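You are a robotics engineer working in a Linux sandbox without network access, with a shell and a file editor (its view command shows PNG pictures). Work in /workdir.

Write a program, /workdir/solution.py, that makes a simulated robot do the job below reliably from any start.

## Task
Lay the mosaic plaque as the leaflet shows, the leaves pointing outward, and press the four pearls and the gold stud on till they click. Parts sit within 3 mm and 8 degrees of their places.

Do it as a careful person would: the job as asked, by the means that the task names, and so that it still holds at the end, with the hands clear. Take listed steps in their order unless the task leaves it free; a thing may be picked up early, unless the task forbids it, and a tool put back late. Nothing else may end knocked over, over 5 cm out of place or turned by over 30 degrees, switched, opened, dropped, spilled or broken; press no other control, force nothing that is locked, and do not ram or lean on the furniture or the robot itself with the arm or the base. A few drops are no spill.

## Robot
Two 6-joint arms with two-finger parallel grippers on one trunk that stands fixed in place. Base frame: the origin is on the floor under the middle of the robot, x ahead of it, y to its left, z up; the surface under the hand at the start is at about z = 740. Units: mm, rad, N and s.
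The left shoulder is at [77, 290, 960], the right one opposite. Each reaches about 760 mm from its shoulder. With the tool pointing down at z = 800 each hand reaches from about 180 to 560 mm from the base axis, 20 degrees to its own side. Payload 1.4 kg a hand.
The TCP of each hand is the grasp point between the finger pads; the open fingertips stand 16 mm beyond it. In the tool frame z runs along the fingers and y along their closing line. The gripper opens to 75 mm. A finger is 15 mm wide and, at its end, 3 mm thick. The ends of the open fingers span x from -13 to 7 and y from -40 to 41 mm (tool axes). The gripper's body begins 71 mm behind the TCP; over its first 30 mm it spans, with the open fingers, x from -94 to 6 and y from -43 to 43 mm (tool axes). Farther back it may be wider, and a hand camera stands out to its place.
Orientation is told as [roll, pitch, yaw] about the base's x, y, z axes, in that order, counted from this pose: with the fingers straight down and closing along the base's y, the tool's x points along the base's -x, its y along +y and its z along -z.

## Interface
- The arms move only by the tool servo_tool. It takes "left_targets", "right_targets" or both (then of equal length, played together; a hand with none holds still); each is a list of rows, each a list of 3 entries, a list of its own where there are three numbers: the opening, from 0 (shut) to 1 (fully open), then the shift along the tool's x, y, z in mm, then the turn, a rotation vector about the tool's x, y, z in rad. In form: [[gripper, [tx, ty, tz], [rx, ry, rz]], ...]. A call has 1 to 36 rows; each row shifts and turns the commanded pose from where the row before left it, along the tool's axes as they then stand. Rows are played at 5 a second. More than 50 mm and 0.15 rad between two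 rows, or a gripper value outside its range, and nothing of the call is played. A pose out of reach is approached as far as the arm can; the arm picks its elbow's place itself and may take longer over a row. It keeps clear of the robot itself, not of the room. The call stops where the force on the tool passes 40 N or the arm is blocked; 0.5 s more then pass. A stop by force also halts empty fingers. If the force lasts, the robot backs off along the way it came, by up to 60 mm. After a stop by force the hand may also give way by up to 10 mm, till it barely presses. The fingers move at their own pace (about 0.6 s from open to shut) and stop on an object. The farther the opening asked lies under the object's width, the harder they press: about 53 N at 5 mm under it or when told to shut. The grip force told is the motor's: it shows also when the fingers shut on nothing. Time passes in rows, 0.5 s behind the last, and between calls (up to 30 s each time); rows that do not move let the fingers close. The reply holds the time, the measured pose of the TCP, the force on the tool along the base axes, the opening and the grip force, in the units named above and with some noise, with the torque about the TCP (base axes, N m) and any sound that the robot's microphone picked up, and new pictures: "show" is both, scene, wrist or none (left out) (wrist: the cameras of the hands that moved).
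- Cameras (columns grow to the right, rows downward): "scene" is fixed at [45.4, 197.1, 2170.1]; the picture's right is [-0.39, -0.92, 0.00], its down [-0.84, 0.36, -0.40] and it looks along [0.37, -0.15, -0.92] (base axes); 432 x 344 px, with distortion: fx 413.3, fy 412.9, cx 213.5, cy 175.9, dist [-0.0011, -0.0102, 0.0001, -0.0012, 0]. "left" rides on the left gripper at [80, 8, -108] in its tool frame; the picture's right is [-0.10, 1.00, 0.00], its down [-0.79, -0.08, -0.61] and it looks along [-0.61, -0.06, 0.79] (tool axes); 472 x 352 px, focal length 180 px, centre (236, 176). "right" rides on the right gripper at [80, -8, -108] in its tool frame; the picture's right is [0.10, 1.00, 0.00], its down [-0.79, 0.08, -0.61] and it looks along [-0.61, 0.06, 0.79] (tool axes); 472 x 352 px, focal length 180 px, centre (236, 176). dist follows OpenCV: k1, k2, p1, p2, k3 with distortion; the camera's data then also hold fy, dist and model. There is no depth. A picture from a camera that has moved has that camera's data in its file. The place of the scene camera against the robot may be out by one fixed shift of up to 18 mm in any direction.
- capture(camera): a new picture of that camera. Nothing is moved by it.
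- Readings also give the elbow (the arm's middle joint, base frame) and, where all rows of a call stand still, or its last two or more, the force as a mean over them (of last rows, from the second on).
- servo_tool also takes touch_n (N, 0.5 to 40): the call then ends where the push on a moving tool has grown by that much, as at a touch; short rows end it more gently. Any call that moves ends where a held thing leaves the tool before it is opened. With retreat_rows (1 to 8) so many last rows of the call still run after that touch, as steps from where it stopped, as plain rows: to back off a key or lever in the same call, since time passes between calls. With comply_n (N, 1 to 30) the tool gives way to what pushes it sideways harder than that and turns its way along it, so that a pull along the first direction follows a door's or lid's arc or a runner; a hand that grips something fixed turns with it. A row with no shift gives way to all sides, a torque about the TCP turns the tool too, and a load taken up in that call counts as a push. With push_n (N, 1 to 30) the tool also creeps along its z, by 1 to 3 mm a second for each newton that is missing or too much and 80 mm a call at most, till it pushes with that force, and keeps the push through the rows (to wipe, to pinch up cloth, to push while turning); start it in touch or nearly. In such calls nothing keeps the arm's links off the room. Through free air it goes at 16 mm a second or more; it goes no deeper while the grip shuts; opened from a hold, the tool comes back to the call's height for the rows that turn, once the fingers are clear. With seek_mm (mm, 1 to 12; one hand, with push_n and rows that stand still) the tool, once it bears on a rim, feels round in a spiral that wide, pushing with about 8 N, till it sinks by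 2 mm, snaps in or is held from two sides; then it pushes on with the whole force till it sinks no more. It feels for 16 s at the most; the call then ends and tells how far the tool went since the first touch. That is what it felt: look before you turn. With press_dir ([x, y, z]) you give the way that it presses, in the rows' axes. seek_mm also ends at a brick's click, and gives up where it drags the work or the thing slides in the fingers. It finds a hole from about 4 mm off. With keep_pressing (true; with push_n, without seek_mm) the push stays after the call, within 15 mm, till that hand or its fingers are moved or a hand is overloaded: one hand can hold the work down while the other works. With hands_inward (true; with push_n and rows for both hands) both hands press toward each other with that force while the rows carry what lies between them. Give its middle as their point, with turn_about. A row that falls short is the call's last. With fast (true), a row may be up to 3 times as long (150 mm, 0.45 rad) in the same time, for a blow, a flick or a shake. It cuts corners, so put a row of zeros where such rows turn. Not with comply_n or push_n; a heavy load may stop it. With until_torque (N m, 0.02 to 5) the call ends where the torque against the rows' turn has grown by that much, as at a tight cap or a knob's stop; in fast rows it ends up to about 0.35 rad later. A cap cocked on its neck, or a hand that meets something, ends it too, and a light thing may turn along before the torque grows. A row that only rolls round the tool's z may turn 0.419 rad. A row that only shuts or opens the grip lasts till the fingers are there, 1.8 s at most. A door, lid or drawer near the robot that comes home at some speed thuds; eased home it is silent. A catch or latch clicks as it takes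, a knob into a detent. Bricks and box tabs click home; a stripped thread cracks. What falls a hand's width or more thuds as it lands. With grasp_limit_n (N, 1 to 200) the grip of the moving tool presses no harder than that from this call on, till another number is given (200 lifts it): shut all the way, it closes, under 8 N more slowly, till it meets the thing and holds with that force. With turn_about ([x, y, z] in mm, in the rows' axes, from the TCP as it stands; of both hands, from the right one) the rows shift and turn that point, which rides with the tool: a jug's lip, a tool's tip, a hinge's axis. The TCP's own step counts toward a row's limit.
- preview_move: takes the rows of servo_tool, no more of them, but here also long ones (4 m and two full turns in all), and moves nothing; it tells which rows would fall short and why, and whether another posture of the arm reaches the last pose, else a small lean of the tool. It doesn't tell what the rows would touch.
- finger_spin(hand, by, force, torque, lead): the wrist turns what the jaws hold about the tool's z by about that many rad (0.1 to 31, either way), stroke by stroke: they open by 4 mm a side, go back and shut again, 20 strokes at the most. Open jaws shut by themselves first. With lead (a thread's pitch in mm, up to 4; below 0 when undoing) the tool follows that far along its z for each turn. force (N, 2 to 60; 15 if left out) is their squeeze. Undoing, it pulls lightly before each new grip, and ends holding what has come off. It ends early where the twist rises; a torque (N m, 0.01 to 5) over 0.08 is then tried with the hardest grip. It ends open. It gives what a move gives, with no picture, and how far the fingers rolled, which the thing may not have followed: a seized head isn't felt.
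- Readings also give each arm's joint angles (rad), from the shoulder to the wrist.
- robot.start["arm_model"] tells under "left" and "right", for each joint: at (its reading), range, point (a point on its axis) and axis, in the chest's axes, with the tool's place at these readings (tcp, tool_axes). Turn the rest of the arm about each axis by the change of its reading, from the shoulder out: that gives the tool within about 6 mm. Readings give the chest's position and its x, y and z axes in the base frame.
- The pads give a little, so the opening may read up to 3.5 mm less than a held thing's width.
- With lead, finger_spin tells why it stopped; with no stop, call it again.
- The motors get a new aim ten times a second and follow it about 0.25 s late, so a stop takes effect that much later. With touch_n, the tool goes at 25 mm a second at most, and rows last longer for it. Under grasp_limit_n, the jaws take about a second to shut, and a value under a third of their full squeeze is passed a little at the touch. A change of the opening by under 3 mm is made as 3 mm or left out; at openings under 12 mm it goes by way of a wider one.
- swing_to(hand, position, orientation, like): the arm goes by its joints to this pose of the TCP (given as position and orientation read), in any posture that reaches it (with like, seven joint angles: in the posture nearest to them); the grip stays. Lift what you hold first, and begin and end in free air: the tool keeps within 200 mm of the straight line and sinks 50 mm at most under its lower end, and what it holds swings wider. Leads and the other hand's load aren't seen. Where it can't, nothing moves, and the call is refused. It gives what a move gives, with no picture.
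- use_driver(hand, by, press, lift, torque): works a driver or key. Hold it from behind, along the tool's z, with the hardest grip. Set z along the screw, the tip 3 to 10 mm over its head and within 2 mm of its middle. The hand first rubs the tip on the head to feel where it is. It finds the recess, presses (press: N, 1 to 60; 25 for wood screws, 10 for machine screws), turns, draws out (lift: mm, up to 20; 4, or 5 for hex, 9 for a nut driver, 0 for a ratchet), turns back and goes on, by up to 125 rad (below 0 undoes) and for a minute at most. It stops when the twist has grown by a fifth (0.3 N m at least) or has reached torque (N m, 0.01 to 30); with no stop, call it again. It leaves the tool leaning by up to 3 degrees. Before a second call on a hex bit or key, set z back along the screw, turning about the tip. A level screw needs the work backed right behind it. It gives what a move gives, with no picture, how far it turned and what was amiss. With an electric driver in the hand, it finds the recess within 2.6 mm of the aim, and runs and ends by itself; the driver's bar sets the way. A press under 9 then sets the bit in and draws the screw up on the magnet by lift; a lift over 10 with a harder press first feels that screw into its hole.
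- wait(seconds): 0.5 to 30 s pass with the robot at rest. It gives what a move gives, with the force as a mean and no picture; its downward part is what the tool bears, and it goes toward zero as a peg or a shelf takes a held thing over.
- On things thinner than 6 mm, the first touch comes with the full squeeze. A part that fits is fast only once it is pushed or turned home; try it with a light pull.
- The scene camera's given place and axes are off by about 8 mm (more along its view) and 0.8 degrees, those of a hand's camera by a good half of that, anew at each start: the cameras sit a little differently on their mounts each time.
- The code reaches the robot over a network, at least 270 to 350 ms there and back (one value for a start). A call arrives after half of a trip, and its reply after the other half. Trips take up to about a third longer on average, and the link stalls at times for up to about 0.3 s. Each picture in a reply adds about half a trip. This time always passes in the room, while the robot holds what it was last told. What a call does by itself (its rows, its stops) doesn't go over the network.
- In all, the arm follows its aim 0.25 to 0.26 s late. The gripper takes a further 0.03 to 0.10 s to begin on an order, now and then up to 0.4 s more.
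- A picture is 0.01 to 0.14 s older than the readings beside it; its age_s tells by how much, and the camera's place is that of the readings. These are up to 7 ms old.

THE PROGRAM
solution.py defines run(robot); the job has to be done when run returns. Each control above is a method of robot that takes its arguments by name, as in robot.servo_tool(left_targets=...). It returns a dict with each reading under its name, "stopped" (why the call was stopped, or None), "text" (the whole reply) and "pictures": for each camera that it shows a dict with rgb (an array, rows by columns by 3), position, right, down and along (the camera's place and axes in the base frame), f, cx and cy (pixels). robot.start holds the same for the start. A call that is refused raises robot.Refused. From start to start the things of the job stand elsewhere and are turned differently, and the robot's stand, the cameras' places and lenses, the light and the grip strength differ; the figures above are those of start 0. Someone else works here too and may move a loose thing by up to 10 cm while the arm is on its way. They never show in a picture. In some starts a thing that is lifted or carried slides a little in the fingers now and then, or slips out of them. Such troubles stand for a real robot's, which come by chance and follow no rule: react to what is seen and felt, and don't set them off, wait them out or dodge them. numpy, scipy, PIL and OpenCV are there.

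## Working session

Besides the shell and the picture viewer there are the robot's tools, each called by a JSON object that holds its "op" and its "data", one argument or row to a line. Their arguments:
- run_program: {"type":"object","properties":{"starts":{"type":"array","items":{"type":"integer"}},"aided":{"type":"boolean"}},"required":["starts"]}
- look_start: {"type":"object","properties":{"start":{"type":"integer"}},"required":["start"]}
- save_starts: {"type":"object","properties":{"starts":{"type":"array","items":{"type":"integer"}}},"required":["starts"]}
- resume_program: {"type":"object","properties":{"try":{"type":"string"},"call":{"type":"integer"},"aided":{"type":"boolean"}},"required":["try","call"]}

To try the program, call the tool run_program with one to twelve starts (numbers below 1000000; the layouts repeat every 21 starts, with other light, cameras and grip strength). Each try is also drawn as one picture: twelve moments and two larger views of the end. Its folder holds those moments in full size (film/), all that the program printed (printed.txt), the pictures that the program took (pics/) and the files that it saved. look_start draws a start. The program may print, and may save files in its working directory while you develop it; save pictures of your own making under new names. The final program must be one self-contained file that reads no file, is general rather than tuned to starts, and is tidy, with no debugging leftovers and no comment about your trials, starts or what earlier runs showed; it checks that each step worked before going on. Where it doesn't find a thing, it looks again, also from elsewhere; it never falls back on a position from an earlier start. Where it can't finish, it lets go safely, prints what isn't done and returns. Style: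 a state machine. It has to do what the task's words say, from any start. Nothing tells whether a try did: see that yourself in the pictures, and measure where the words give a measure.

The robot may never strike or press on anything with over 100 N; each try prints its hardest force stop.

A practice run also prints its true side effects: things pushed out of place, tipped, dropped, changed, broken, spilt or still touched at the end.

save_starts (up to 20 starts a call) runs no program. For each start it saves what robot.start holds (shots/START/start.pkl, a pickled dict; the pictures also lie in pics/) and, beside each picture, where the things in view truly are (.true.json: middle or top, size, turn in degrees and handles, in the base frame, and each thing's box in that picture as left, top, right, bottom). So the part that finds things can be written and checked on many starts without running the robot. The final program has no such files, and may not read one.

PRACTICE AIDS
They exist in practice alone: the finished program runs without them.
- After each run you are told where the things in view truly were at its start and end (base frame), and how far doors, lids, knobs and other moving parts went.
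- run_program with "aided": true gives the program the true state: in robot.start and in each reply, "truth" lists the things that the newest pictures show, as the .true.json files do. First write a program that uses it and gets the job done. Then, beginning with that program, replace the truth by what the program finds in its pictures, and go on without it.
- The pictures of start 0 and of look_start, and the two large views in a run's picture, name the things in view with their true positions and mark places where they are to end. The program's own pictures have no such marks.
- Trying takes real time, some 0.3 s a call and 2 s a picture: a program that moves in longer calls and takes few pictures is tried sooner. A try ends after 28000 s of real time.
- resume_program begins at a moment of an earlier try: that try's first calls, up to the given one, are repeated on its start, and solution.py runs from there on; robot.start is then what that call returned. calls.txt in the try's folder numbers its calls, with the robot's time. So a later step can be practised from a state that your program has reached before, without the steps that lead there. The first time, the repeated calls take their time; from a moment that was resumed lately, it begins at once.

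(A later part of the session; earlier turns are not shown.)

{"op": "run_program", "data": {
  "starts": [0,2,3,5]
}}

```text
start 0: the program ran to its end; ended at 195 s after 40 calls; force stops 0; side effects: mp centre is still touched; picture: runs/019_start0/film.png
truly, at the start (base frame, mm): plaque base middle [494.0, 46.0, 755.0], turned -89.0 degrees; mosaic lattice middle [595.0, 290.0, 762.0], turned -90.0 degrees; daisy tile middle [419.0, -119.0, 754.0], turned 130.0 degrees; daisy tile middle [461.0, -283.0, 756.0], turned 0.0 degrees; daisy tile middle [704.0, -292.0, 753.0], turned 47.0 degrees; daisy tile middle [593.0, -151.0, 756.0], turned -7.0 degrees; leaf tile middle [286.0, -273.0, 748.0], turned 44.0 degrees; leaf tile middle [527.0, -349.0, 756.0], turned -92.0 degrees; leaf tile middle [593.0, -283.0, 756.0], turned -85.0 degrees; leaf tile middle [659.0, -217.0, 756.0], turned -95.0 degrees; clover tile middle [461.0, -217.0, 756.0], turned -84.0 degrees; clover tile middle [403.0, -364.0, 748.0], turned -62.0 degrees; clover tile middle [693.0, -106.0, 753.0], turned 46.0 degrees; clover tile middle [664.0, -390.0, 755.0], turned 114.0 degrees; pegged tile middle [527.0, -283.0, 760.0], turned -91.0 degrees; corner pearl middle [478.0, 376.0, 755.0], turned 25.0 degrees
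truly, at the end (base frame, mm): plaque base middle [494.0, 46.0, 755.0], turned -89.0 degrees; mosaic lattice middle [494.0, 46.0, 760.0], turned -89.0 degrees; daisy tile middle [419.0, -119.0, 754.0], turned 130.0 degrees; daisy tile middle [461.0, -283.0, 756.0], turned 0.0 degrees; daisy tile middle [704.0, -292.0, 753.0], turned 47.0 degrees; daisy tile middle [593.0, -151.0, 756.0], turned -7.0 degrees; leaf tile middle [527.0, -349.0, 756.0], turned -92.0 degrees; leaf tile middle [593.0, -283.0, 756.0], turned -85.0 degrees; leaf tile middle [659.0, -217.0, 756.0], turned -95.0 degrees; clover tile middle [461.0, -217.0, 756.0], turned -84.0 degrees; clover tile middle [403.0, -364.0, 748.0], turned -62.0 degrees; clover tile middle [693.0, -106.0, 753.0], turned 46.0 degrees; clover tile middle [664.0, -390.0, 755.0], turned 114.0 degrees; pegged tile middle [492.0, 45.0, 780.0], turned -88.0 degrees; corner pearl middle [478.0, 376.0, 755.0], turned 25.0 degrees; corner pearl middle [447.0, 330.0, 755.0], turned -55.0 degrees
  r = _umath_linalg.det(a, signature=signature)
rm/_rotation.pyx", line 1159, in scipy.spatial.transform._rotation.Rotation.from_matrix
    u, s, vh = gufunc(a, signature=signature)
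               ~~~~~~^^^^^^^^^^^^^^^^^^^^^^^^
    raise LinAlgError("SVD did not converge")
numpy.linalg.LinAlgError: SVD did not converge

calls 40 views 30 cpu 18

start 2: the program ran to its end; ended at 215 s after 44 calls; force stops 0; side effects: mp centre broken; mp centre is still touched; picture: runs/019_start2/film.png
truly, at the start (base frame, mm): plaque base middle [407.0, 136.0, 755.0], turned 102.0 degrees; mosaic lattice middle [545.0, 390.0, 762.0], turned -90.0 degrees; daisy tile middle [477.0, -117.0, 756.0], turned 7.0 degrees; daisy tile middle [411.0, -183.0, 756.0], turned 0.0 degrees; daisy tile middle [596.0, -265.0, 756.0], turned -4.0 degrees; daisy tile middle [543.0, -51.0, 756.0], turned -7.0 degrees; leaf tile middle [368.0, -43.0, 754.0], turned -149.0 degrees; leaf tile middle [493.0, -257.0, 756.0], turned -83.0 degrees; leaf tile middle [543.0, -183.0, 756.0], turned -85.0 degrees; leaf tile middle [624.0, -109.0, 756.0], turned -164.0 degrees; clover tile middle [275.0, -126.0, 748.0], turned -139.0 degrees; clover tile middle [411.0, -249.0, 756.0], turned -179.0 degrees; clover tile middle [477.0, -51.0, 756.0], turned -84.0 degrees; clover tile middle [543.0, -117.0, 756.0], turned 180.0 degrees; pegged tile middle [629.0, -187.0, 760.0], turned 104.0 degrees; corner pearl middle [428.0, 454.0, 755.0], turned -165.0 degrees
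truly, at the end (base frame, mm): plaque base middle [407.0, 136.0, 755.0], turned 102.0 degrees; mosaic lattice middle [407.0, 135.0, 760.0], turned -168.0 degrees; daisy tile middle [477.0, -117.0, 756.0], turned 7.0 degrees; daisy tile middle [411.0, -183.0, 756.0], turned 0.0 degrees; daisy tile middle [596.0, -265.0, 756.0], turned -4.0 degrees; daisy tile middle [543.0, -51.0, 756.0], turned -7.0 degrees; leaf tile middle [368.0, -43.0, 754.0], turned -149.0 degrees; leaf tile middle [493.0, -257.0, 756.0], turned -83.0 degrees; leaf tile middle [543.0, -183.0, 756.0], turned -85.0 degrees; leaf tile middle [624.0, -109.0, 756.0], turned -164.0 degrees; clover tile middle [275.0, -126.0, 748.0], turned -139.0 degrees; clover tile middle [411.0, -249.0, 756.0], turned -179.0 degrees; clover tile middle [477.0, -51.0, 756.0], turned -84.0 degrees; clover tile middle [543.0, -117.0, 756.0], turned 180.0 degrees; pegged tile middle [404.0, 134.0, 782.0], turned 102.0 degrees; corner pearl middle [428.0, 454.0, 755.0], turned -165.0 degrees
  r = _umath_linalg.det(a, signature=signature)
rm/_rotation.pyx", line 1159, in scipy.spatial.transform._rotation.Rotation.from_matrix
    u, s, vh = gufunc(a, signature=signature)
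               ~~~~~~^^^^^^^^^^^^^^^^^^^^^^^^
    raise LinAlgError("SVD did not converge")
numpy.linalg.LinAlgError: SVD did not converge

calls 44 views 34 cpu 19

start 3: the program ran to its end; ended at 324 s after 68 calls; force stops 0; side effects: mp leaf0 is still touched; picture: runs/019_start3/film.png
truly, at the start (base frame, mm): plaque base middle [444.0, 200.0, 755.0], turned -87.0 degrees; mosaic lattice middle [545.0, 440.0, 762.0], turned -90.0 degrees; daisy tile middle [477.0, -67.0, 756.0], turned 7.0 degrees; daisy tile middle [293.0, -147.0, 748.0], turned 170.0 degrees; daisy tile middle [536.0, -221.0, 756.0], turned -9.0 degrees; daisy tile middle [564.0, 33.0, 756.0], turned -103.0 degrees; leaf tile middle [411.0, -1.0, 756.0], turned -178.0 degrees; leaf tile middle [651.0, -210.0, 754.0], turned -133.0 degrees; leaf tile middle [543.0, -133.0, 756.0], turned -85.0 degrees; leaf tile middle [609.0, -67.0, 756.0], turned -95.0 degrees; clover tile middle [261.0, 30.0, 748.0], turned 101.0 degrees; clover tile middle [366.0, -224.0, 754.0], turned -165.0 degrees; clover tile middle [477.0, -1.0, 756.0], turned -84.0 degrees; clover tile middle [543.0, -67.0, 756.0], turned 180.0 degrees; pegged tile middle [477.0, -133.0, 760.0], turned -91.0 degrees; corner pearl middle [406.0, 502.0, 755.0], turned 121.0 degrees
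truly, at the end (base frame, mm): plaque base middle [444.0, 200.0, 755.0], turned -87.0 degrees; mosaic lattice middle [444.0, 199.0, 760.0], turned -177.0 degrees; daisy tile middle [477.0, -67.0, 756.0], turned 7.0 degrees; daisy tile middle [293.0, -147.0, 748.0], turned 170.0 degrees; daisy tile middle [536.0, -221.0, 756.0], turned -9.0 degrees; daisy tile middle [564.0, 33.0, 756.0], turned -103.0 degrees; leaf tile middle [500.0, 203.0, 778.0], turned -87.0 degrees; leaf tile middle [651.0, -210.0, 754.0], turned -132.0 degrees; leaf tile middle [543.0, -133.0, 756.0], turned -85.0 degrees; leaf tile middle [609.0, -67.0, 756.0], turned -95.0 degrees; clover tile middle [261.0, 30.0, 748.0], turned 101.0 degrees; clover tile middle [366.0, -224.0, 754.0], turned -164.0 degrees; clover tile middle [477.0, -1.0, 756.0], turned -84.0 degrees; clover tile middle [543.0, -67.0, 756.0], turned 180.0 degrees; pegged tile middle [444.0, 200.0, 770.0], turned -87.0 degrees; corner pearl middle [408.0, 466.0, 755.0], turned 180.0 degrees
  r = _umath_linalg.det(a, signature=signature)
rm/_rotation.pyx", line 1159, in scipy.spatial.transform._rotation.Rotation.from_matrix
    u, s, vh = gufunc(a, signature=signature)
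               ~~~~~~^^^^^^^^^^^^^^^^^^^^^^^^
    raise LinAlgError("SVD did not converge")
numpy.linalg.LinAlgError: SVD did not converge

calls 68 views 47 cpu 29

start 5: the program ran to its end; ended at 645 s after 206 calls; force stops 0; side effects: none; picture: runs/019_start5/film.png
truly, at the start (base frame, mm): plaque base middle [415.0, -10.0, 755.0], turned -179.0 degrees; mosaic lattice middle [545.0, 240.0, 762.0], turned -90.0 degrees; daisy tile middle [477.0, -267.0, 756.0], turned 7.0 degrees; daisy tile middle [411.0, -333.0, 756.0], turned 0.0 degrees; daisy tile middle [525.0, -411.0, 756.0], turned 46.0 degrees; daisy tile middle [624.0, -432.0, 756.0], turned -93.0 degrees; leaf tile middle [259.0, -191.0, 748.0], turned 117.0 degrees; leaf tile middle [655.0, -346.0, 753.0], turned -109.0 degrees; leaf tile middle [543.0, -333.0, 756.0], turned -85.0 degrees; leaf tile middle [627.0, -261.0, 756.0], turned -84.0 degrees; clover tile middle [411.0, -267.0, 756.0], turned -84.0 degrees; clover tile middle [395.0, -423.0, 756.0], turned 135.0 degrees; clover tile middle [477.0, -201.0, 756.0], turned -84.0 degrees; clover tile middle [543.0, -267.0, 756.0], turned 180.0 degrees; pegged tile middle [338.0, -314.0, 752.0], turned -179.0 degrees; corner pearl middle [408.0, 318.0, 755.0], turned 180.0 degrees
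truly, at the end (base frame, mm): plaque base middle [416.0, -10.0, 755.0], turned -179.0 degrees; mosaic lattice middle [415.0, -10.0, 760.0], turned -89.0 degrees; daisy tile middle [477.0, -267.0, 756.0], turned 7.0 degrees; daisy tile middle [411.0, -333.0, 756.0], turned 0.0 degrees; daisy tile middle [525.0, -411.0, 756.0], turned 46.0 degrees; daisy tile middle [624.0, -432.0, 756.0], turned -93.0 degrees; leaf tile middle [259.0, -191.0, 748.0], turned 117.0 degrees; leaf tile middle [655.0, -346.0, 753.0], turned -109.0 degrees; leaf tile middle [474.0, -9.0, 766.0], turned -89.0 degrees; leaf tile middle [471.0, -10.0, 782.0], turned -88.0 degrees; clover tile middle [411.0, -267.0, 756.0], turned -84.0 degrees; clover tile middle [395.0, -423.0, 756.0], turned 135.0 degrees; clover tile middle [477.0, -201.0, 756.0], turned -84.0 degrees; clover tile middle [543.0, -267.0, 756.0], turned 180.0 degrees; pegged tile middle [416.0, -10.0, 770.0], turned -89.0 degrees; dome stud middle [607.0, -166.0, 755.0], turned 49.0 degrees
calls 206 views 84 cpu 40
```

```bash
cd /workdir; ls; ls src exp dev runs; wc -l src/*; cat build.sh
```

```text
__pycache__
build.sh
dev
exp
pics
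runs
shots
solution.py
src
start0
truth.txt
v
dev:
c2.py
cal.pkl
caps.pkl
common.py
ed.py
fingers.pkl
hooks.py
kin.py
lib0.py
lib1.py
mont.py
n.sh
p1.py
parts0.py
plot.py
res.py
rp.py
show.py
survey.pkl
t1.py
t10.py
t11.py
t12.py
t13.py
t14.py
t15.py
t16.py
t17.py
t18.py
t19.py
t2.py
t20.py
t21.py
t22.py
t23.py
t24.py
t25.py
t26.py
t27.py
t28.py
t29.py
t3.py
t30.py
t31.py
t32.py
t33.py
t34.py
t4.py
t5.py
t6.py
t7.py
t8.py
t9.py
tiles.pkl

exp:
_r.py
e1.py
e10.py
e2.py
e3.py
e4.py
e5.py
e6.py
e7.py
e8.py
e9.py

runs:
002_start1
003_start0
004_start0
005_start0
005_start1
005_start2
006_start0
006_start15
006_start4
007_start3
007_start9
008_start0
008_start3
009_start3
010_start0
011_start1
011_start14
011_start17
011_start18
011_start2
011_start3
011_start5
011_start7
012_start1
012_start14
012_start2
012_start3
013_start1
013_start14
014_start1
014_start2
015_start0
015_start2
016_start0
017_start0
018_start0
018_start2
019_start0
019_start2
019_start3
019_start5

src:
a_math.py
b2_parts.py
b_shape.py
c_fit.py
d_kin.py
e_world.py
f_arm.py
g_find.py
h_scout.py
i_plan.py
j_job.py
   74 src/a_math.py
  108 src/b2_parts.py
  100 src/b_shape.py
  254 src/c_fit.py
   61 src/d_kin.py
  193 src/e_world.py
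  172 src/f_arm.py
  127 src/g_find.py
  215 src/h_scout.py
  167 src/i_plan.py
  430 src/j_job.py
 1901 total
#!/bin/sh
# usage: build.sh [extra files]
cat src/a_math.py src/b_shape.py src/b2_parts.py src/c_fit.py src/d_kin.py src/e_world.py src/f_arm.py src/g_*.py $(ls src/[h-z]_*.py 2>/dev/null) "$@" > solution.py
python3 -m py_compile solution.py
```

```bash
cd /workdir; cat src/a_math.py src/b_shape.py src/b2_parts.py
```

```text
import copy

import cv2
import numpy as np
from scipy.optimize import least_squares
from scipy.spatial.transform import Rotation

cv2.setNumThreads(1)

# ---------------------------------------------------------------------------
# Poses: 4 x 4 matrices, in mm and rad
# ---------------------------------------------------------------------------

UP = np.array([0.0, 0.0, 1.0])
DOWN_AXES = np.diag([-1.0, 1.0, -1.0])


def rotation(vector):
    return cv2.Rodrigues(np.asarray(vector, float))[0]


def rotation_vector(matrix):
    return Rotation.from_matrix(matrix[:3, :3]).as_rotvec()


def pose(position=(0, 0, 0), axes=np.eye(3)):
    result = np.eye(4)
    result[:3, :3], result[:3, 3] = axes, position
    return result


def flat_pose(x, y, z, yaw=0.0):
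    return pose((x, y, z), rotation(UP * yaw))


def step_pose(step):
    """The pose of a small step: three shifts, then a rotation vector."""
    return pose(step[:3], rotation(step[3:6]))


def pose_step(transform):
    return np.r_[transform[:3, 3], rotation_vector(transform)]


def inverse(transform):
    return pose(-transform[:3, :3].T @ transform[:3, 3], transform[:3, :3].T)


def apply(transform, points):
    return np.asarray(points, float) @ transform[:3, :3].T + transform[:3, 3]


def yaw_of(transform):
    return np.arctan2(transform[1, 0], transform[0, 0])


def tilt_of(transform):
    return np.arccos(np.clip(transform[2, 2], -1, 1))


def wrap(angle, period=2 * np.pi):
    return (angle + period / 2) % period - period / 2


def unit(vector):
    return vector / (np.linalg.norm(vector, axis=-1, keepdims=True) + 1e-12)



def twist_map(place):
    """The matrix that turns a small step in a pose's axes into a shift and a turn about the origin."""
    result = np.kron(np.eye(2), place[:3, :3])
    result[:3, 3:] = np.cross(place[:3, 3], place[:3, :3].T).T
    return result

# ---------------------------------------------------------------------------
# Shapes of the parts
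# ---------------------------------------------------------------------------

class Shape:
    """Coloured faces, with points along their edges for matching against a picture."""

    def __init__(self, spacing, wall_shade=0.6):
        self.spacing, self.wall_shade = spacing, wall_shade
        self.vertices, self.faces, self.paints = [], [], {}

    def face(self, outlines, normal, colour, layer, surface=None):
        """Faces of one surface blend into each other; higher layers hide lower ones."""
        loops = []
        for outline in outlines:
            loops.append(len(self.vertices) + np.arange(len(outline)))
            self.vertices.extend(outline)
        rise = int(round(2.4 * normal[2]))
        sector = int(round(np.arctan2(normal[1], normal[0]) / (np.pi / 4))) % 8 if normal[2] < 0.95 else -1
        shade = self.wall_shade + (1 - self.wall_shade) * max(rise, 0) / 2
        paint = self.paints.setdefault((colour, sector, rise), (len(self.paints), np.array(colour) * shade))[0]
        self.faces.append((loops, normal, paint, layer, surface or ("own", len(self.faces))))

    def decal(self, outlines, z, colour, layer):
        self.face([np.c_[o, np.full(len(o), z)] for o in outlines], UP, colour, layer)

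    def prism(self, outlines, bottom, top, colour, layer, top_layer=None):
        """The first outline is the outer one, the others are holes; all run anticlockwise."""
        for index, outline in enumerate(outlines):
            surface = ("wall", len(self.faces))
            for a, b in zip(outline, np.roll(outline, -1, 0)):
                normal = unit(np.array([b[1] - a[1], a[0] - b[0], 0])) * (-1 if index else 1)
                self.face([[(*a, bottom), (*b, bottom), (*b, top), (*a, top)]], normal, colour, layer, surface)
        self.decal(outlines, top, colour, top_layer or layer + 1)

    def lathe(self, profile, colour, layer, centre=(0, 0), sides=20):
        """A round body, from (radius, height) pairs that run from its foot to its top."""
        surface = ("lathe", len(self.faces))
        ring = circle(1, sides)
        for (r0, z0), (r1, z1) in zip(profile, profile[1:]):
            for a, b in zip(ring, np.roll(ring, -1, 0)):
                normal = unit(np.r_[unit(a + b) * (z1 - z0), r0 - r1])
                corners = [(*(centre + a * r0), z0), (*(centre + b * r0), z0),
                           (*(centre + b * r1), z1), (*(centre + a * r1), z1)]
                self.face([corners], normal, colour, layer, surface)

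    def finish(self):
        self.vertices = np.array(self.vertices, float)
        self.middle = (self.vertices.min(0) + self.vertices.max(0)) / 2
        self.radius = np.linalg.norm(self.vertices - self.middle, axis=1).max()
        self.loops = [f[0] for f in self.faces]
        self.normals = np.array([f[1] for f in self.faces])
        self.paint = np.array([f[2] for f in self.faces])
        self.layer = np.array([f[3] for f in self.faces])
        surfaces = {}
        self.surface = np.array([surfaces.setdefault(f[4], len(surfaces)) for f in self.faces])
        self.middles = np.array([self.vertices[loops[0]].mean(0) for loops in self.loops])
        self.colours = np.array([colour for _, colour in self.paints.values()])
        edges = np.array([(a, b, face) for face, loops in enumerate(self.loops)
                          for loop in loops for a, b in zip(loop, np.roll(loop, -1))])
        spans = self.vertices[edges[:, 1]] - self.vertices[edges[:, 0]]
        lengths = np.linalg.norm(spans, axis=1)
        counts = np.ceil(lengths / self.spacing - 1e-6).astype(int)
        owner = np.repeat(np.arange(len(edges)), counts)
        share = np.concatenate([(np.arange(n) + 0.5) / n for n in counts if n])
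        self.edge_ends, self.edge_share = edges[owner, :2], share
        self.edge_points = self.vertices[edges[owner, 0]] + spans[owner] * share[:, None]
        self.edge_spans = spans[owner] / counts[owner, None]
        self.edge_face = edges[owner, 2]
        return self


def circle(radius, sides=20):
    angles = np.arange(sides) * 2 * np.pi / sides
    return radius * np.c_[np.cos(angles), np.sin(angles)]


def square(side):
    return side / 2 * np.array([(1.0, 1), (-1, 1), (-1, -1), (1, -1)])


def diamond(side):
    return circle(side / np.sqrt(2), 4)


def quarter_turns(outline):
    return [np.asarray(outline, float) @ rotation(UP * k * np.pi / 2)[:2, :2].T for k in range(4)]


def flower(petals, reach, radius, steps):
    """The outline of overlapping round petals whose middles lie at the given reach."""
    half = np.pi / petals
    notch = reach * np.cos(half) + np.sqrt(radius ** 2 - (reach * np.sin(half)) ** 2)
    spread = np.arctan2(notch * np.sin(half), notch * np.cos(half) - reach)
    arc = np.linspace(-spread, spread, steps + 1)[:-1]
    petal = reach + radius * np.exp(1j * arc)
    points = np.concatenate([petal * np.exp(2j * half * k) for k in range(petals)])
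    return np.c_[points.real, points.imag]



TABLE = 740.0
BOARD = 8.0
BASE_HEIGHT, BASE_SIDE = 18.0, 203.0
PEG_REACH, PEG_RADIUS, PEG_HEIGHT = 82.0, 2.4, 12.0
LATTICE_SIDE, LATTICE_HEIGHT = 184.0, 5.0
CELL_STEP, CELL_SIDE = 29.7, 34.85
TILE_SIDE, PLATE_HEIGHT, KNOB_HEIGHT = 34.0, 4.0, 16.0
CAP_RADII, CAP_SHOULDER, CAP_HEIGHT = {"pearl": 8.0, "stud": 9.6}, 10.0, 15.2

TILE_COLOURS = {"pegged": ((220, 105, 85), (245, 210, 185)), "daisy": ((215, 190, 70), (238, 238, 215)),
                "leaf": ((65, 150, 140), (160, 215, 170)), "clover": ((150, 110, 185), (228, 210, 235))}
CAP_COLOURS = {"pearl": (200, 195, 185), "stud": (175, 130, 40)}
CELLS = {"pegged": np.zeros((1, 2)), "daisy": square(2 * CELL_STEP),
         "leaf": circle(2 * CELL_STEP, 4), "clover": square(4 * CELL_STEP)}
PEGS = square(2 * PEG_REACH)
PLATES = ("base", "lattice")


def add_peg(shape, centre, bottom, top):
    profile = [(PEG_RADIUS, bottom), (PEG_RADIUS, top - 1), (PEG_RADIUS - 1, top), (0, top)]
    shape.lathe(profile, CAP_COLOURS["stud"], 8, centre, 10)


def base_shape(pegs_from):
    """The base has its origin on its top face; all other parts have theirs on their underside."""
    shape = Shape(2.5)
    shape.prism([square(BASE_SIDE)], -14.4, 0, (205, 90, 125), -2)
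    for centre in PEGS:
        add_peg(shape, centre, pegs_from, PEG_HEIGHT)
    return shape.finish()


def lattice_shape():
    holes = [diamond(CELL_SIDE) + centre for centres in CELLS.values() for centre in centres]
    tip, frame = 3 * CELL_STEP - CELL_SIDE / np.sqrt(2), 85.9
    for y in (-CELL_STEP, CELL_STEP):
        holes += quarter_turns([(tip, y), (frame, y - frame + tip), (frame, y + frame - tip)])
    notch = np.array([(frame, 67.6), (frame, 75.6), (82, 74.5), (78, 75.5)])
    holes += quarter_turns(notch) + quarter_turns(notch[::-1, ::-1])
    holes += [circle(3, 12) + centre for centre in PEGS]
    corner = LATTICE_SIDE / 2 - 3 + circle(3, 12)[:4]
    shape = Shape(2.5, 0.4)
    shape.prism([np.concatenate(quarter_turns(corner))] + holes, 0, LATTICE_HEIGHT, (235, 233, 220), 0, 4)
    return shape.finish()


def leaf_outline():
    """The leaf points along +x."""
    half = np.array([(17.5, 0), (12, 3.1), (6, 5.7), (2, 7.3), (-3, 7.8), (-7, 7.15), (-10, 5.8), (-13, 3), (-15.4, 0)])
    return np.r_[half, half[-2:0:-1] * (1, -1)]


KNOBS = {"pegged": circle(10), "daisy": flower(8, 6.7, 3.35, 4), "leaf": leaf_outline(), "clover": flower(4, 5.05, 5.1, 7)}


def tile_shape(kind):
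    plate, knob = TILE_COLOURS[kind]
    shape = Shape(1.2)
    shape.prism([diamond(TILE_SIDE)], 0, PLATE_HEIGHT, plate, 1)
    shape.decal([diamond(31.2), diamond(28.8)], PLATE_HEIGHT, tuple(np.add(knob, 1)), 3)
    shape.prism([KNOBS[kind]], PLATE_HEIGHT, KNOB_HEIGHT, knob, 5)
    if kind == "pegged":
        add_peg(shape, (0, 0), KNOB_HEIGHT, KNOB_HEIGHT + 7)
    elif kind == "daisy":
        shape.decal([circle(3.6, 12)], KNOB_HEIGHT, (225, 150, 45), 7)
    elif kind == "clover":
        shape.decal([circle(2.2, 10)], KNOB_HEIGHT, plate, 7)
    else:
        vein = np.array([(-0.45, 0), (4.2, -4.6), (4.7, -4.2), (0.45, 0), (4.7, 4.2), (4.2, 4.6)])
        for outline in [square(1) * (27.5, 0.7)] + [vein + (x, 0) for x in (-9, -4, 1)]:
            shape.decal([outline], KNOB_HEIGHT, (90, 140, 110), 7)
    return shape.finish()


def cap_shape(kind):
    shape, radius = Shape(1.2, 0.75), CAP_RADII[kind]
    dome = [(radius * np.cos(a), CAP_SHOULDER + (CAP_HEIGHT - CAP_SHOULDER) * np.sin(a) ** 1.7)
            for a in np.radians([0, 25, 45, 67, 90])]
    shape.lathe([(0, 0), (radius, 0)] + dome, CAP_COLOURS[kind], 9, sides=24)
    return shape.finish()


SHAPES = {"base": base_shape(0), "lattice": lattice_shape(),
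          **{kind: tile_shape(kind) for kind in TILE_COLOURS}, **{kind: cap_shape(kind) for kind in CAP_COLOURS}}
COVERED_BASE = base_shape(LATTICE_HEIGHT)

# Cross sections of a finger in tool axes: z, the near and the far x, the outer and the inner y beyond the gap.
FINGER_SECTIONS = ((16, 6.35, -4.37, 2.66, 0), (5, 6.68, -15.27, 4.37, 0.1), (-11.76, 7.11, -29.88, 7.09, 0.92),
                   (-35, 7.47, -50.84, 16.56, 2.39), (-62, 8.0, -81.3, 27.1, 3.5))


def finger_rings(gap):
    return np.array([[[(x, side * (gap / 2 + y), z) for x, y in ((near, inner), (near, outer), (far, outer), (far, inner))]
                      for z, near, far, outer, inner in FINGER_SECTIONS] for side in (-1, 1)])


def finger_shape(gap):
    shape = Shape(1.5, 1.0)
    for rings in finger_rings(gap):
        for a, b in zip(rings, rings[1:]):
            for k in range(4):
                corners = np.array([a[k - 1], a[k], b[k], b[k - 1]])
                normal = unit(np.cross(corners[2] - corners[0], corners[3] - corners[1]))
                normal *= np.sign(normal @ (corners.mean(0) - (a + b).mean(0) / 2))
                shape.face([corners], normal, (45, 43, 40), 0, "finger")
    return shape.finish()
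```

```bash
cd /workdir; cat src/c_fit.py src/d_kin.py
```

```text
# ---------------------------------------------------------------------------
# Fitting shapes to a picture
# ---------------------------------------------------------------------------

GAMMA = 1.5
BLUR = 0.8
NEAR = 15.0


def linear_light(rgb):
    return 160 * (rgb / 160) ** GAMMA


class View:
    """A hand camera's picture, with the camera's pose and a mask of what the hand hides."""

    def __init__(self, picture, camera, tint=1.0):
        self.rgb = (np.asarray(picture["rgb"]) / tint).astype(np.float32)
        self.light = linear_light(self.rgb)
        self.focal = float(picture["f"])
        self.centre = np.array([picture["cx"], picture["cy"]]) - 0.5
        self.size = np.array(self.rgb.shape[1::-1])
        self.camera = camera
        self.hidden = np.zeros(self.rgb.shape[:2], np.uint8)

    def pixels(self, local):
        return local[..., :2] / np.maximum(local[..., 2:], 1e-3) * self.focal + self.centre

    def project(self, points):
        return self.pixels(apply(inverse(self.camera), points))

    def rays(self, pixels):
        flat = (np.asarray(pixels, float) - self.centre) / self.focal
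        return np.concatenate([flat, np.ones(flat.shape[:-1] + (1,))], -1) @ self.camera[:3, :3].T

    def on_plane(self, pixels, z):
        rays = self.rays(pixels)
        return self.camera[:3, 3] + rays * (z - self.camera[2, 3]) / np.minimum(rays[..., 2:], -1e-3)

    def shows(self, points, margin=3):
        local = apply(inverse(self.camera), np.atleast_2d(points))
        pixels = self.pixels(local)
        inside = (local[:, 2] > NEAR) & np.all((pixels > margin) & (pixels < self.size - 1 - margin), 1)
        at = np.clip(np.round(pixels), 0, self.size - 1).astype(int)
        return inside & (self.hidden[at[:, 1], at[:, 0]] == 0)


def clip_near(loop):
    kept = []
    for a, b in zip(loop, np.roll(loop, -1, 0)):
        if a[2] >= NEAR:
            kept.append(a)
        if (a[2] >= NEAR) != (b[2] >= NEAR):
            kept.append(a + (b - a) * (NEAR - a[2]) / (b[2] - a[2]))
    return np.array(kept).reshape(-1, 3)


class Sketch:
    """An enlarged drawing of a part of the picture that tells which face lies at each point."""

    def __init__(self, view, bodies, low, high):
        self.low = low
        self.zoom = float(np.clip(1100 / np.sqrt(np.prod(high - low)), 3, 12))
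        self.image = np.zeros((np.ceil((high - low) * self.zoom).astype(int) + 1)[::-1], np.uint16)
        queue, outlines, first_paint, first_surface, colours = [], [], 1, 1, [np.zeros((1, 3))]
        for index, (shape, place, rank) in enumerate(bodies):
            relative = inverse(view.camera) @ place
            local = apply(relative, shape.vertices)
            flat = self.fixed(view.pixels(local))
            outlines.append((local, flat, local[:, 2].min() < NEAR))
            sight = shape.middles - inverse(relative)[:3, 3]
            distance = np.linalg.norm(sight, axis=1)
            for face in np.flatnonzero(np.sum(sight * shape.normals, 1) < 0):
                queue.append((rank, shape.layer[face], -distance[face], index, face,
                              first_paint + shape.paint[face], first_surface + shape.surface[face]))
            first_paint += len(shape.colours)
            first_surface += shape.surface.max() + 1
            colours.append(shape.colours)
        queue.sort()
        self.number = [np.zeros(len(body[0].loops), int) for body in bodies]
        for number, (_, _, _, index, face, _, _) in enumerate(queue, 1):
            self.number[index][face] = number
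            local, flat, close = outlines[index]
            loops = bodies[index][0].loops[face]
            if close:
                loops = [self.fixed(view.pixels(clip_near(local[loop]))) for loop in loops]
            else:
                loops = [flat[loop] for loop in loops]
            loops = [loop for loop in loops if len(loop) > 2]
            if loops:
                cv2.fillPoly(self.image, loops, number, shift=3)
        self.body = np.array([-1] + [entry[3] for entry in queue])
        self.paint = np.array([0] + [entry[5] for entry in queue])
        self.surface = np.array([0] + [entry[6] for entry in queue])
        self.colours = linear_light(np.concatenate(colours))

    def fixed(self, pixels):
        return np.round(np.clip((pixels - self.low) * self.zoom, -6e4, 6e4) * 8).astype(np.int32)

    def faces_at(self, pixels):
        at = np.round((pixels - self.low) * self.zoom).astype(int)
        return self.image[np.clip(at[..., 1], 0, self.image.shape[0] - 1),
                          np.clip(at[..., 0], 0, self.image.shape[1] - 1)]


def visible_edges(view, bodies, active, margin, most):
    """Edge points of the active bodies that the picture should show, with their normals in it."""
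    found = []
    for index in range(active):
        shape, place, _ = bodies[index]
        points = apply(place, shape.edge_points)
        chosen = np.flatnonzero(view.shows(points))
        pixels = view.project(points[chosen])
        along = view.project(points[chosen] + shape.edge_spans[chosen] @ place[:3, :3].T * 0.1) - pixels
        found.append((np.full(len(chosen), index), chosen, points[chosen], pixels, along * 10))
    body, sample, points, pixels, along = (np.concatenate(part) for part in zip(*found))
    if len(pixels) < 6:
        return None
    sketch = Sketch(view, bodies, pixels.min(0) - margin, pixels.max(0) + margin)
    own = np.concatenate([sketch.number[i][bodies[i][0].edge_face[f[1]]] for i, f in enumerate(found)])
    normals = unit(along[:, ::-1] * (1, -1))
    sides = np.array([sketch.faces_at(pixels + normals * side * 1.6 / sketch.zoom) for side in (-1, 1)])
    inner, outer = sides.max(0), sides.min(0)
    seen = np.flatnonzero((own > 0) & (inner >= own) & (outer < own) & (sketch.surface[inner] == sketch.surface[own])
                          & (sketch.surface[outer] != sketch.surface[own]))
    if len(seen) < 6:
        return None
    run = np.cumsum(np.linalg.norm(along[seen], axis=1))
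    seen = seen[np.unique(np.floor(run / max(1.5, run[-1] / most)), return_index=True)[1]]
    return sketch, body[seen], sample[seen], points[seen], pixels[seen], normals[seen]


def match_edges(view, bodies, active, scale, search, most=450):
    """Slide the expected colours across each edge till they match the picture.

    bodies holds (shape, pose, painting rank); edges are taken from the first `active` of them.
    """
    half, step = 6, 0.5 * scale
    edges = visible_edges(view, bodies, active, 6 * scale, most)
    if edges is None:
        return None
    sketch, body, sample, points, pixels, normals = edges
    count = len(pixels)
    across = np.arange(-half, half + 1) * step
    fine = (np.arange(-44, 44) + 0.5) * step / 4
    spread = np.exp(-0.5 * ((across[:, None] - fine) / np.hypot(BLUR, 0.8 * (scale - 1))) ** 2)
    spread = (spread / spread.sum(1, keepdims=True)).astype(np.float32)
    used, paint = np.unique(np.r_[0, sketch.paint[sketch.faces_at(
        pixels[:, None] + normals[:, None] * fine[:, None])].ravel()], return_inverse=True)
    cover = spread @ np.eye(len(used), dtype=np.float32)[paint[1:].reshape(count, -1)]
    backdrop, cover = cover[..., 0], cover[..., 1:]

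    reach = int(np.ceil(search / step))
    line = np.arange(-half - reach, half + reach + 1) * step
    where = (pixels[:, None] + normals[:, None] * line[:, None]).astype(np.float32)
    image = view.light if scale == 1 else cv2.GaussianBlur(view.light, (0, 0), 0.8 * (scale - 1))
    profile = cv2.remap(image, where, None, cv2.INTER_LINEAR, borderMode=cv2.BORDER_REPLICATE)
    covered = cv2.remap(view.hidden, where, None, cv2.INTER_NEAREST, borderValue=1)[:, reach:-reach] > 0
    weight = (np.cos(np.linspace(-1.25, 1.25, len(across))) ** 2 * ~covered).astype(np.float32)
    weight /= weight.sum(1, keepdims=True) + 1e-6
    windows = np.lib.stride_tricks.sliding_window_view(profile, len(across), 1)

    def without_backdrop(values):
        share = (weight * backdrop)[:, None] @ values / (np.sum(weight * backdrop ** 2, 1) + 1e-4)[:, None, None]
        return values - backdrop[..., None] * share

    nominal = sketch.colours[used[1:]].astype(np.float32)
    colours, trust = nominal, np.ones(count, np.float32)
    design = without_backdrop(cover)
    best = np.full(count, reach)
    for attempt in range(2):
        if attempt or search < 2:
            seen = without_backdrop(windows[np.arange(count), best].transpose(0, 2, 1))
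            weighted = (design * (weight * trust[:, None])[..., None]).reshape(-1, len(nominal))
            normal = weighted.T @ design.reshape(-1, len(nominal))
            right = weighted.T @ seen.reshape(-1, 3)
            prior = nominal * np.clip(np.sum(nominal * right, 0) / (np.sum(nominal * (normal @ nominal), 0) + 1), 0.4, 2)
            hold = 0.1 if search < 2 else 2.0
            colours = np.linalg.solve(normal + hold * np.eye(len(nominal)), right + hold * prior).astype(np.float32)
        expected = design @ colours
        energy = np.einsum("nt,ntc->n", weight, expected ** 2)[:, None]
        power = np.einsum("nsct,nt->ns", windows ** 2, weight)
        behind = np.einsum("nsct,nt->nsc", windows, weight * backdrop)
        agreement = np.einsum("nsct,ntc->ns", windows, expected * weight[..., None])
        stiff = 0.02 * energy + 1
        cost = (power - np.sum(behind ** 2, 2) / (np.sum(weight * backdrop ** 2, 1)[:, None] + 1e-4)
                - (agreement + stiff) ** 2 / (energy + stiff) + stiff)
        contrast = power - np.sum(np.einsum("nsct,nt->nsc", windows, weight) ** 2, 2)
        misfit = (np.maximum(cost, 0) + 40) / (contrast + 40)
        best = np.argmin(misfit + 0.15 * (np.arange(-reach, reach + 1) / reach) ** 2 * (search >= 2), 1)
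        best = np.clip(best, 1, 2 * reach - 1)
        before, at, after = (misfit[np.arange(count), best + k] for k in (-1, 0, 1))
        trust = (np.clip(1 - at / 0.7, 0, 1) ** 2).astype(np.float32)
    bend = np.maximum(before + after - 2 * at, 1e-6)
    offset = (best - reach + np.clip((before - after) / (2 * bend), -1, 1)) * step
    sigma = scale * np.sqrt(0.1 ** 2 + 0.06 * at / bend)
    good = (at < 0.6) & (at <= np.minimum(before, after)) & (covered.mean(1) < 0.3)
    return dict(body=body, sample=sample, points=points, pixels=pixels, normals=normals,
                offset=offset, sigma=sigma, good=good, misfit=at, open=covered.mean(1) < 0.3)


def edge_jacobian(view, place, points, normals):
    """How edge points move along their normals when the body takes a step in its own axes."""
    local = apply(inverse(view.camera), points)
    pull = np.c_[normals, -np.sum(normals * local[:, :2], 1) / local[:, 2]] * view.focal / local[:, 2:]
    pull = pull @ view.camera[:3, :3].T @ place[:3, :3]
    return np.c_[pull, np.cross(apply(inverse(place), points), pull)]


class Fit:
    """A fitted pose, with the picture's information and remaining pull on it, and how well the edges agree."""

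    def __init__(self, place, information=np.zeros((6, 6)), pull=np.zeros(6), score=0.0, count=0, misfit=1.0):
        self.pose, self.information, self.pull = place, information, pull
        self.score, self.count, self.misfit = score, count, misfit


COARSE = ((2, 7), (1.5, 4), (1, 2.5), (1, 1.5), (1, 1.5))
FINE = ((1, 3), (1, 1.5), (1, 1.5))
WIDE = ((4, 22), (4, 14), (3, 9)) + COARSE


def fit_pose(sights, guess, slack, stages=FINE, others=(), rank=1, prior=None):
    """Refine a body's pose in one or more (view, shape) pairs.

    slack holds how far the pose may be off the prior (or the guess), in the body's axes: three shifts
    and three turns, or their covariance. others are (shape, pose, rank) of the things around it.
    """
    place = guess
    prior = guess if prior is None else prior
    stiffness = np.linalg.inv(np.diag(np.square(slack)) if np.ndim(slack) == 1 else slack)
    for scale, search in stages:
        matches = [(view, match_edges(view, [(shape, place, rank), *others], 1, scale, search))
                   for view, shape in sights]
        matches = [(view, m) for view, m in matches if m is not None]
        if not matches:
            return Fit(guess)
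        jacobian = np.concatenate([edge_jacobian(view, place, m["points"], m["normals"]) for view, m in matches])
        offset, sigma, good, misfit, exposed = (np.concatenate([m[key] for _, m in matches])
                                                for key in ("offset", "sigma", "good", "misfit", "open"))
        away = pose_step(inverse(prior) @ place)
        step = np.zeros(6)
        for width in np.geomspace(search, 0.45 * scale, 6):
            rest = offset - jacobian @ step
            weight = good / (1 + (rest / width) ** 2) ** 2 / (2 * sigma) ** 2
            information = jacobian.T @ (jacobian * weight[:, None])
            step = np.linalg.solve(information + stiffness, jacobian.T @ (weight * offset) - stiffness @ away)
        place = place @ step_pose(step)
    agree = good & (np.abs(offset - jacobian @ step) < 0.7)
    total = max(exposed.sum(), 1)
    return Fit(place, information, stiffness @ (away + step), agree.sum() / total, int(agree.sum()),
               np.where(agree, misfit, 0.7)[exposed].sum() / total)



# ---------------------------------------------------------------------------
# The arms' geometry; joints run from the shoulder's turn to the wrist's roll
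# ---------------------------------------------------------------------------

JOINT_AXES = np.array([(0, 0, 1.0), (0, 1, 0), (0, 1, 0), (0, 1, 0), (0, 0, 1), (1, 0, 0)])
LINKS = np.array([(20, 0, 0.0), (0, 0, 264), (245, 0, 60), (74, 0, 0), (0, 0, 0), (166.3, 0, -44)])
LINK_MASSES = np.array([0, 1.3, 1.2, 0.45, 0.4, 0.6])
TOOL_AXES = np.array([(0, 0, 1.0), (0, 1, 0), (-1, 0, 0)])
JOINT_LOW = np.array([-2.5, -1.535, -1.535, -1.535, -1.535, -2.059])
JOINT_HIGH = np.array([2.5, 2.059, 1.483, 1.535, 1.535, 2.059])
SHOULDERS = {"left": np.array([60.0, 300, 960]), "right": np.array([60.0, -300, 960])}


def arm_chain(side, joints):
    """The tool's pose, the joints' places followed by the tool's, and the joints' axes."""
    turn, points, axes = np.eye(3), [SHOULDERS[side]], []
    for angle, axis, link in zip(joints, JOINT_AXES, LINKS):
        turn = turn @ rotation(axis * angle)
        axes.append(turn @ axis)
        points.append(points[-1] + turn @ link)
    return pose(points[-1], turn @ TOOL_AXES), np.array(points), np.array(axes)


def tool_at(side, joints):
    return arm_chain(side, joints)[0]


def joints_for(side, tools):
    """The joint angles for one tool pose or many; the elbow is NaN where the arm is too short."""
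    axes = tools[..., :3, :3] @ TOOL_AXES.T
    wrist = tools[..., :3, 3] - axes @ LINKS[5] - SHOULDERS[side]
    turn = np.arctan2(wrist[..., 1], wrist[..., 0])
    ahead = np.stack([np.cos(turn), np.sin(turn), 0 * turn], -1)
    across = np.cross(UP, ahead)
    pointing = axes[..., 0]
    swing = np.arcsin(np.clip(np.sum(pointing * across, -1), -1, 1))
    pitch = np.arctan2(-pointing[..., 2], np.sum(pointing * ahead, -1))
    hinge = ahead * np.sin(pitch)[..., None] + UP * np.cos(pitch)[..., None]
    roll = np.arctan2(np.sum(hinge * axes[..., 1], -1), np.sum(hinge * axes[..., 2], -1))
    span = np.hypot(wrist[..., 0], wrist[..., 1]) - LINKS[0, 0] + 1j * wrist[..., 2] - LINKS[3, 0] * np.exp(-1j * pitch)
    upper, fore = LINKS[1:3, 0] + 1j * LINKS[1:3, 2]
    cosine = (np.abs(span) ** 2 - abs(upper) ** 2 - abs(fore) ** 2) / (2 * abs(upper * fore))
    elbow = np.arccos(np.where(np.abs(cosine) <= 1, cosine, np.nan)) - np.angle(upper / fore)
    lift = np.angle((upper + fore * np.exp(-1j * elbow)) * np.conj(span))
    return np.stack([turn, lift, elbow, pitch - lift - elbow, swing, roll], -1)


def joint_room(joints):
    """The least angle left to any joint's limit; -1 if out of reach."""
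    return np.nan_to_num(np.minimum(joints - JOINT_LOW, JOINT_HIGH - joints).min(-1), nan=-1.0)


def leaning(lean, heading):
    """Tool axes with level jaws, the fingers leaning forward from straight down along the heading."""
    return rotation(UP * heading) @ rotation((0, -lean, 0)) @ DOWN_AXES


def read_tool(reply, side):
    return pose(reply[side + "_position"], Rotation.from_euler("xyz", reply[side + "_orientation"]).as_matrix() @ DOWN_AXES)
```

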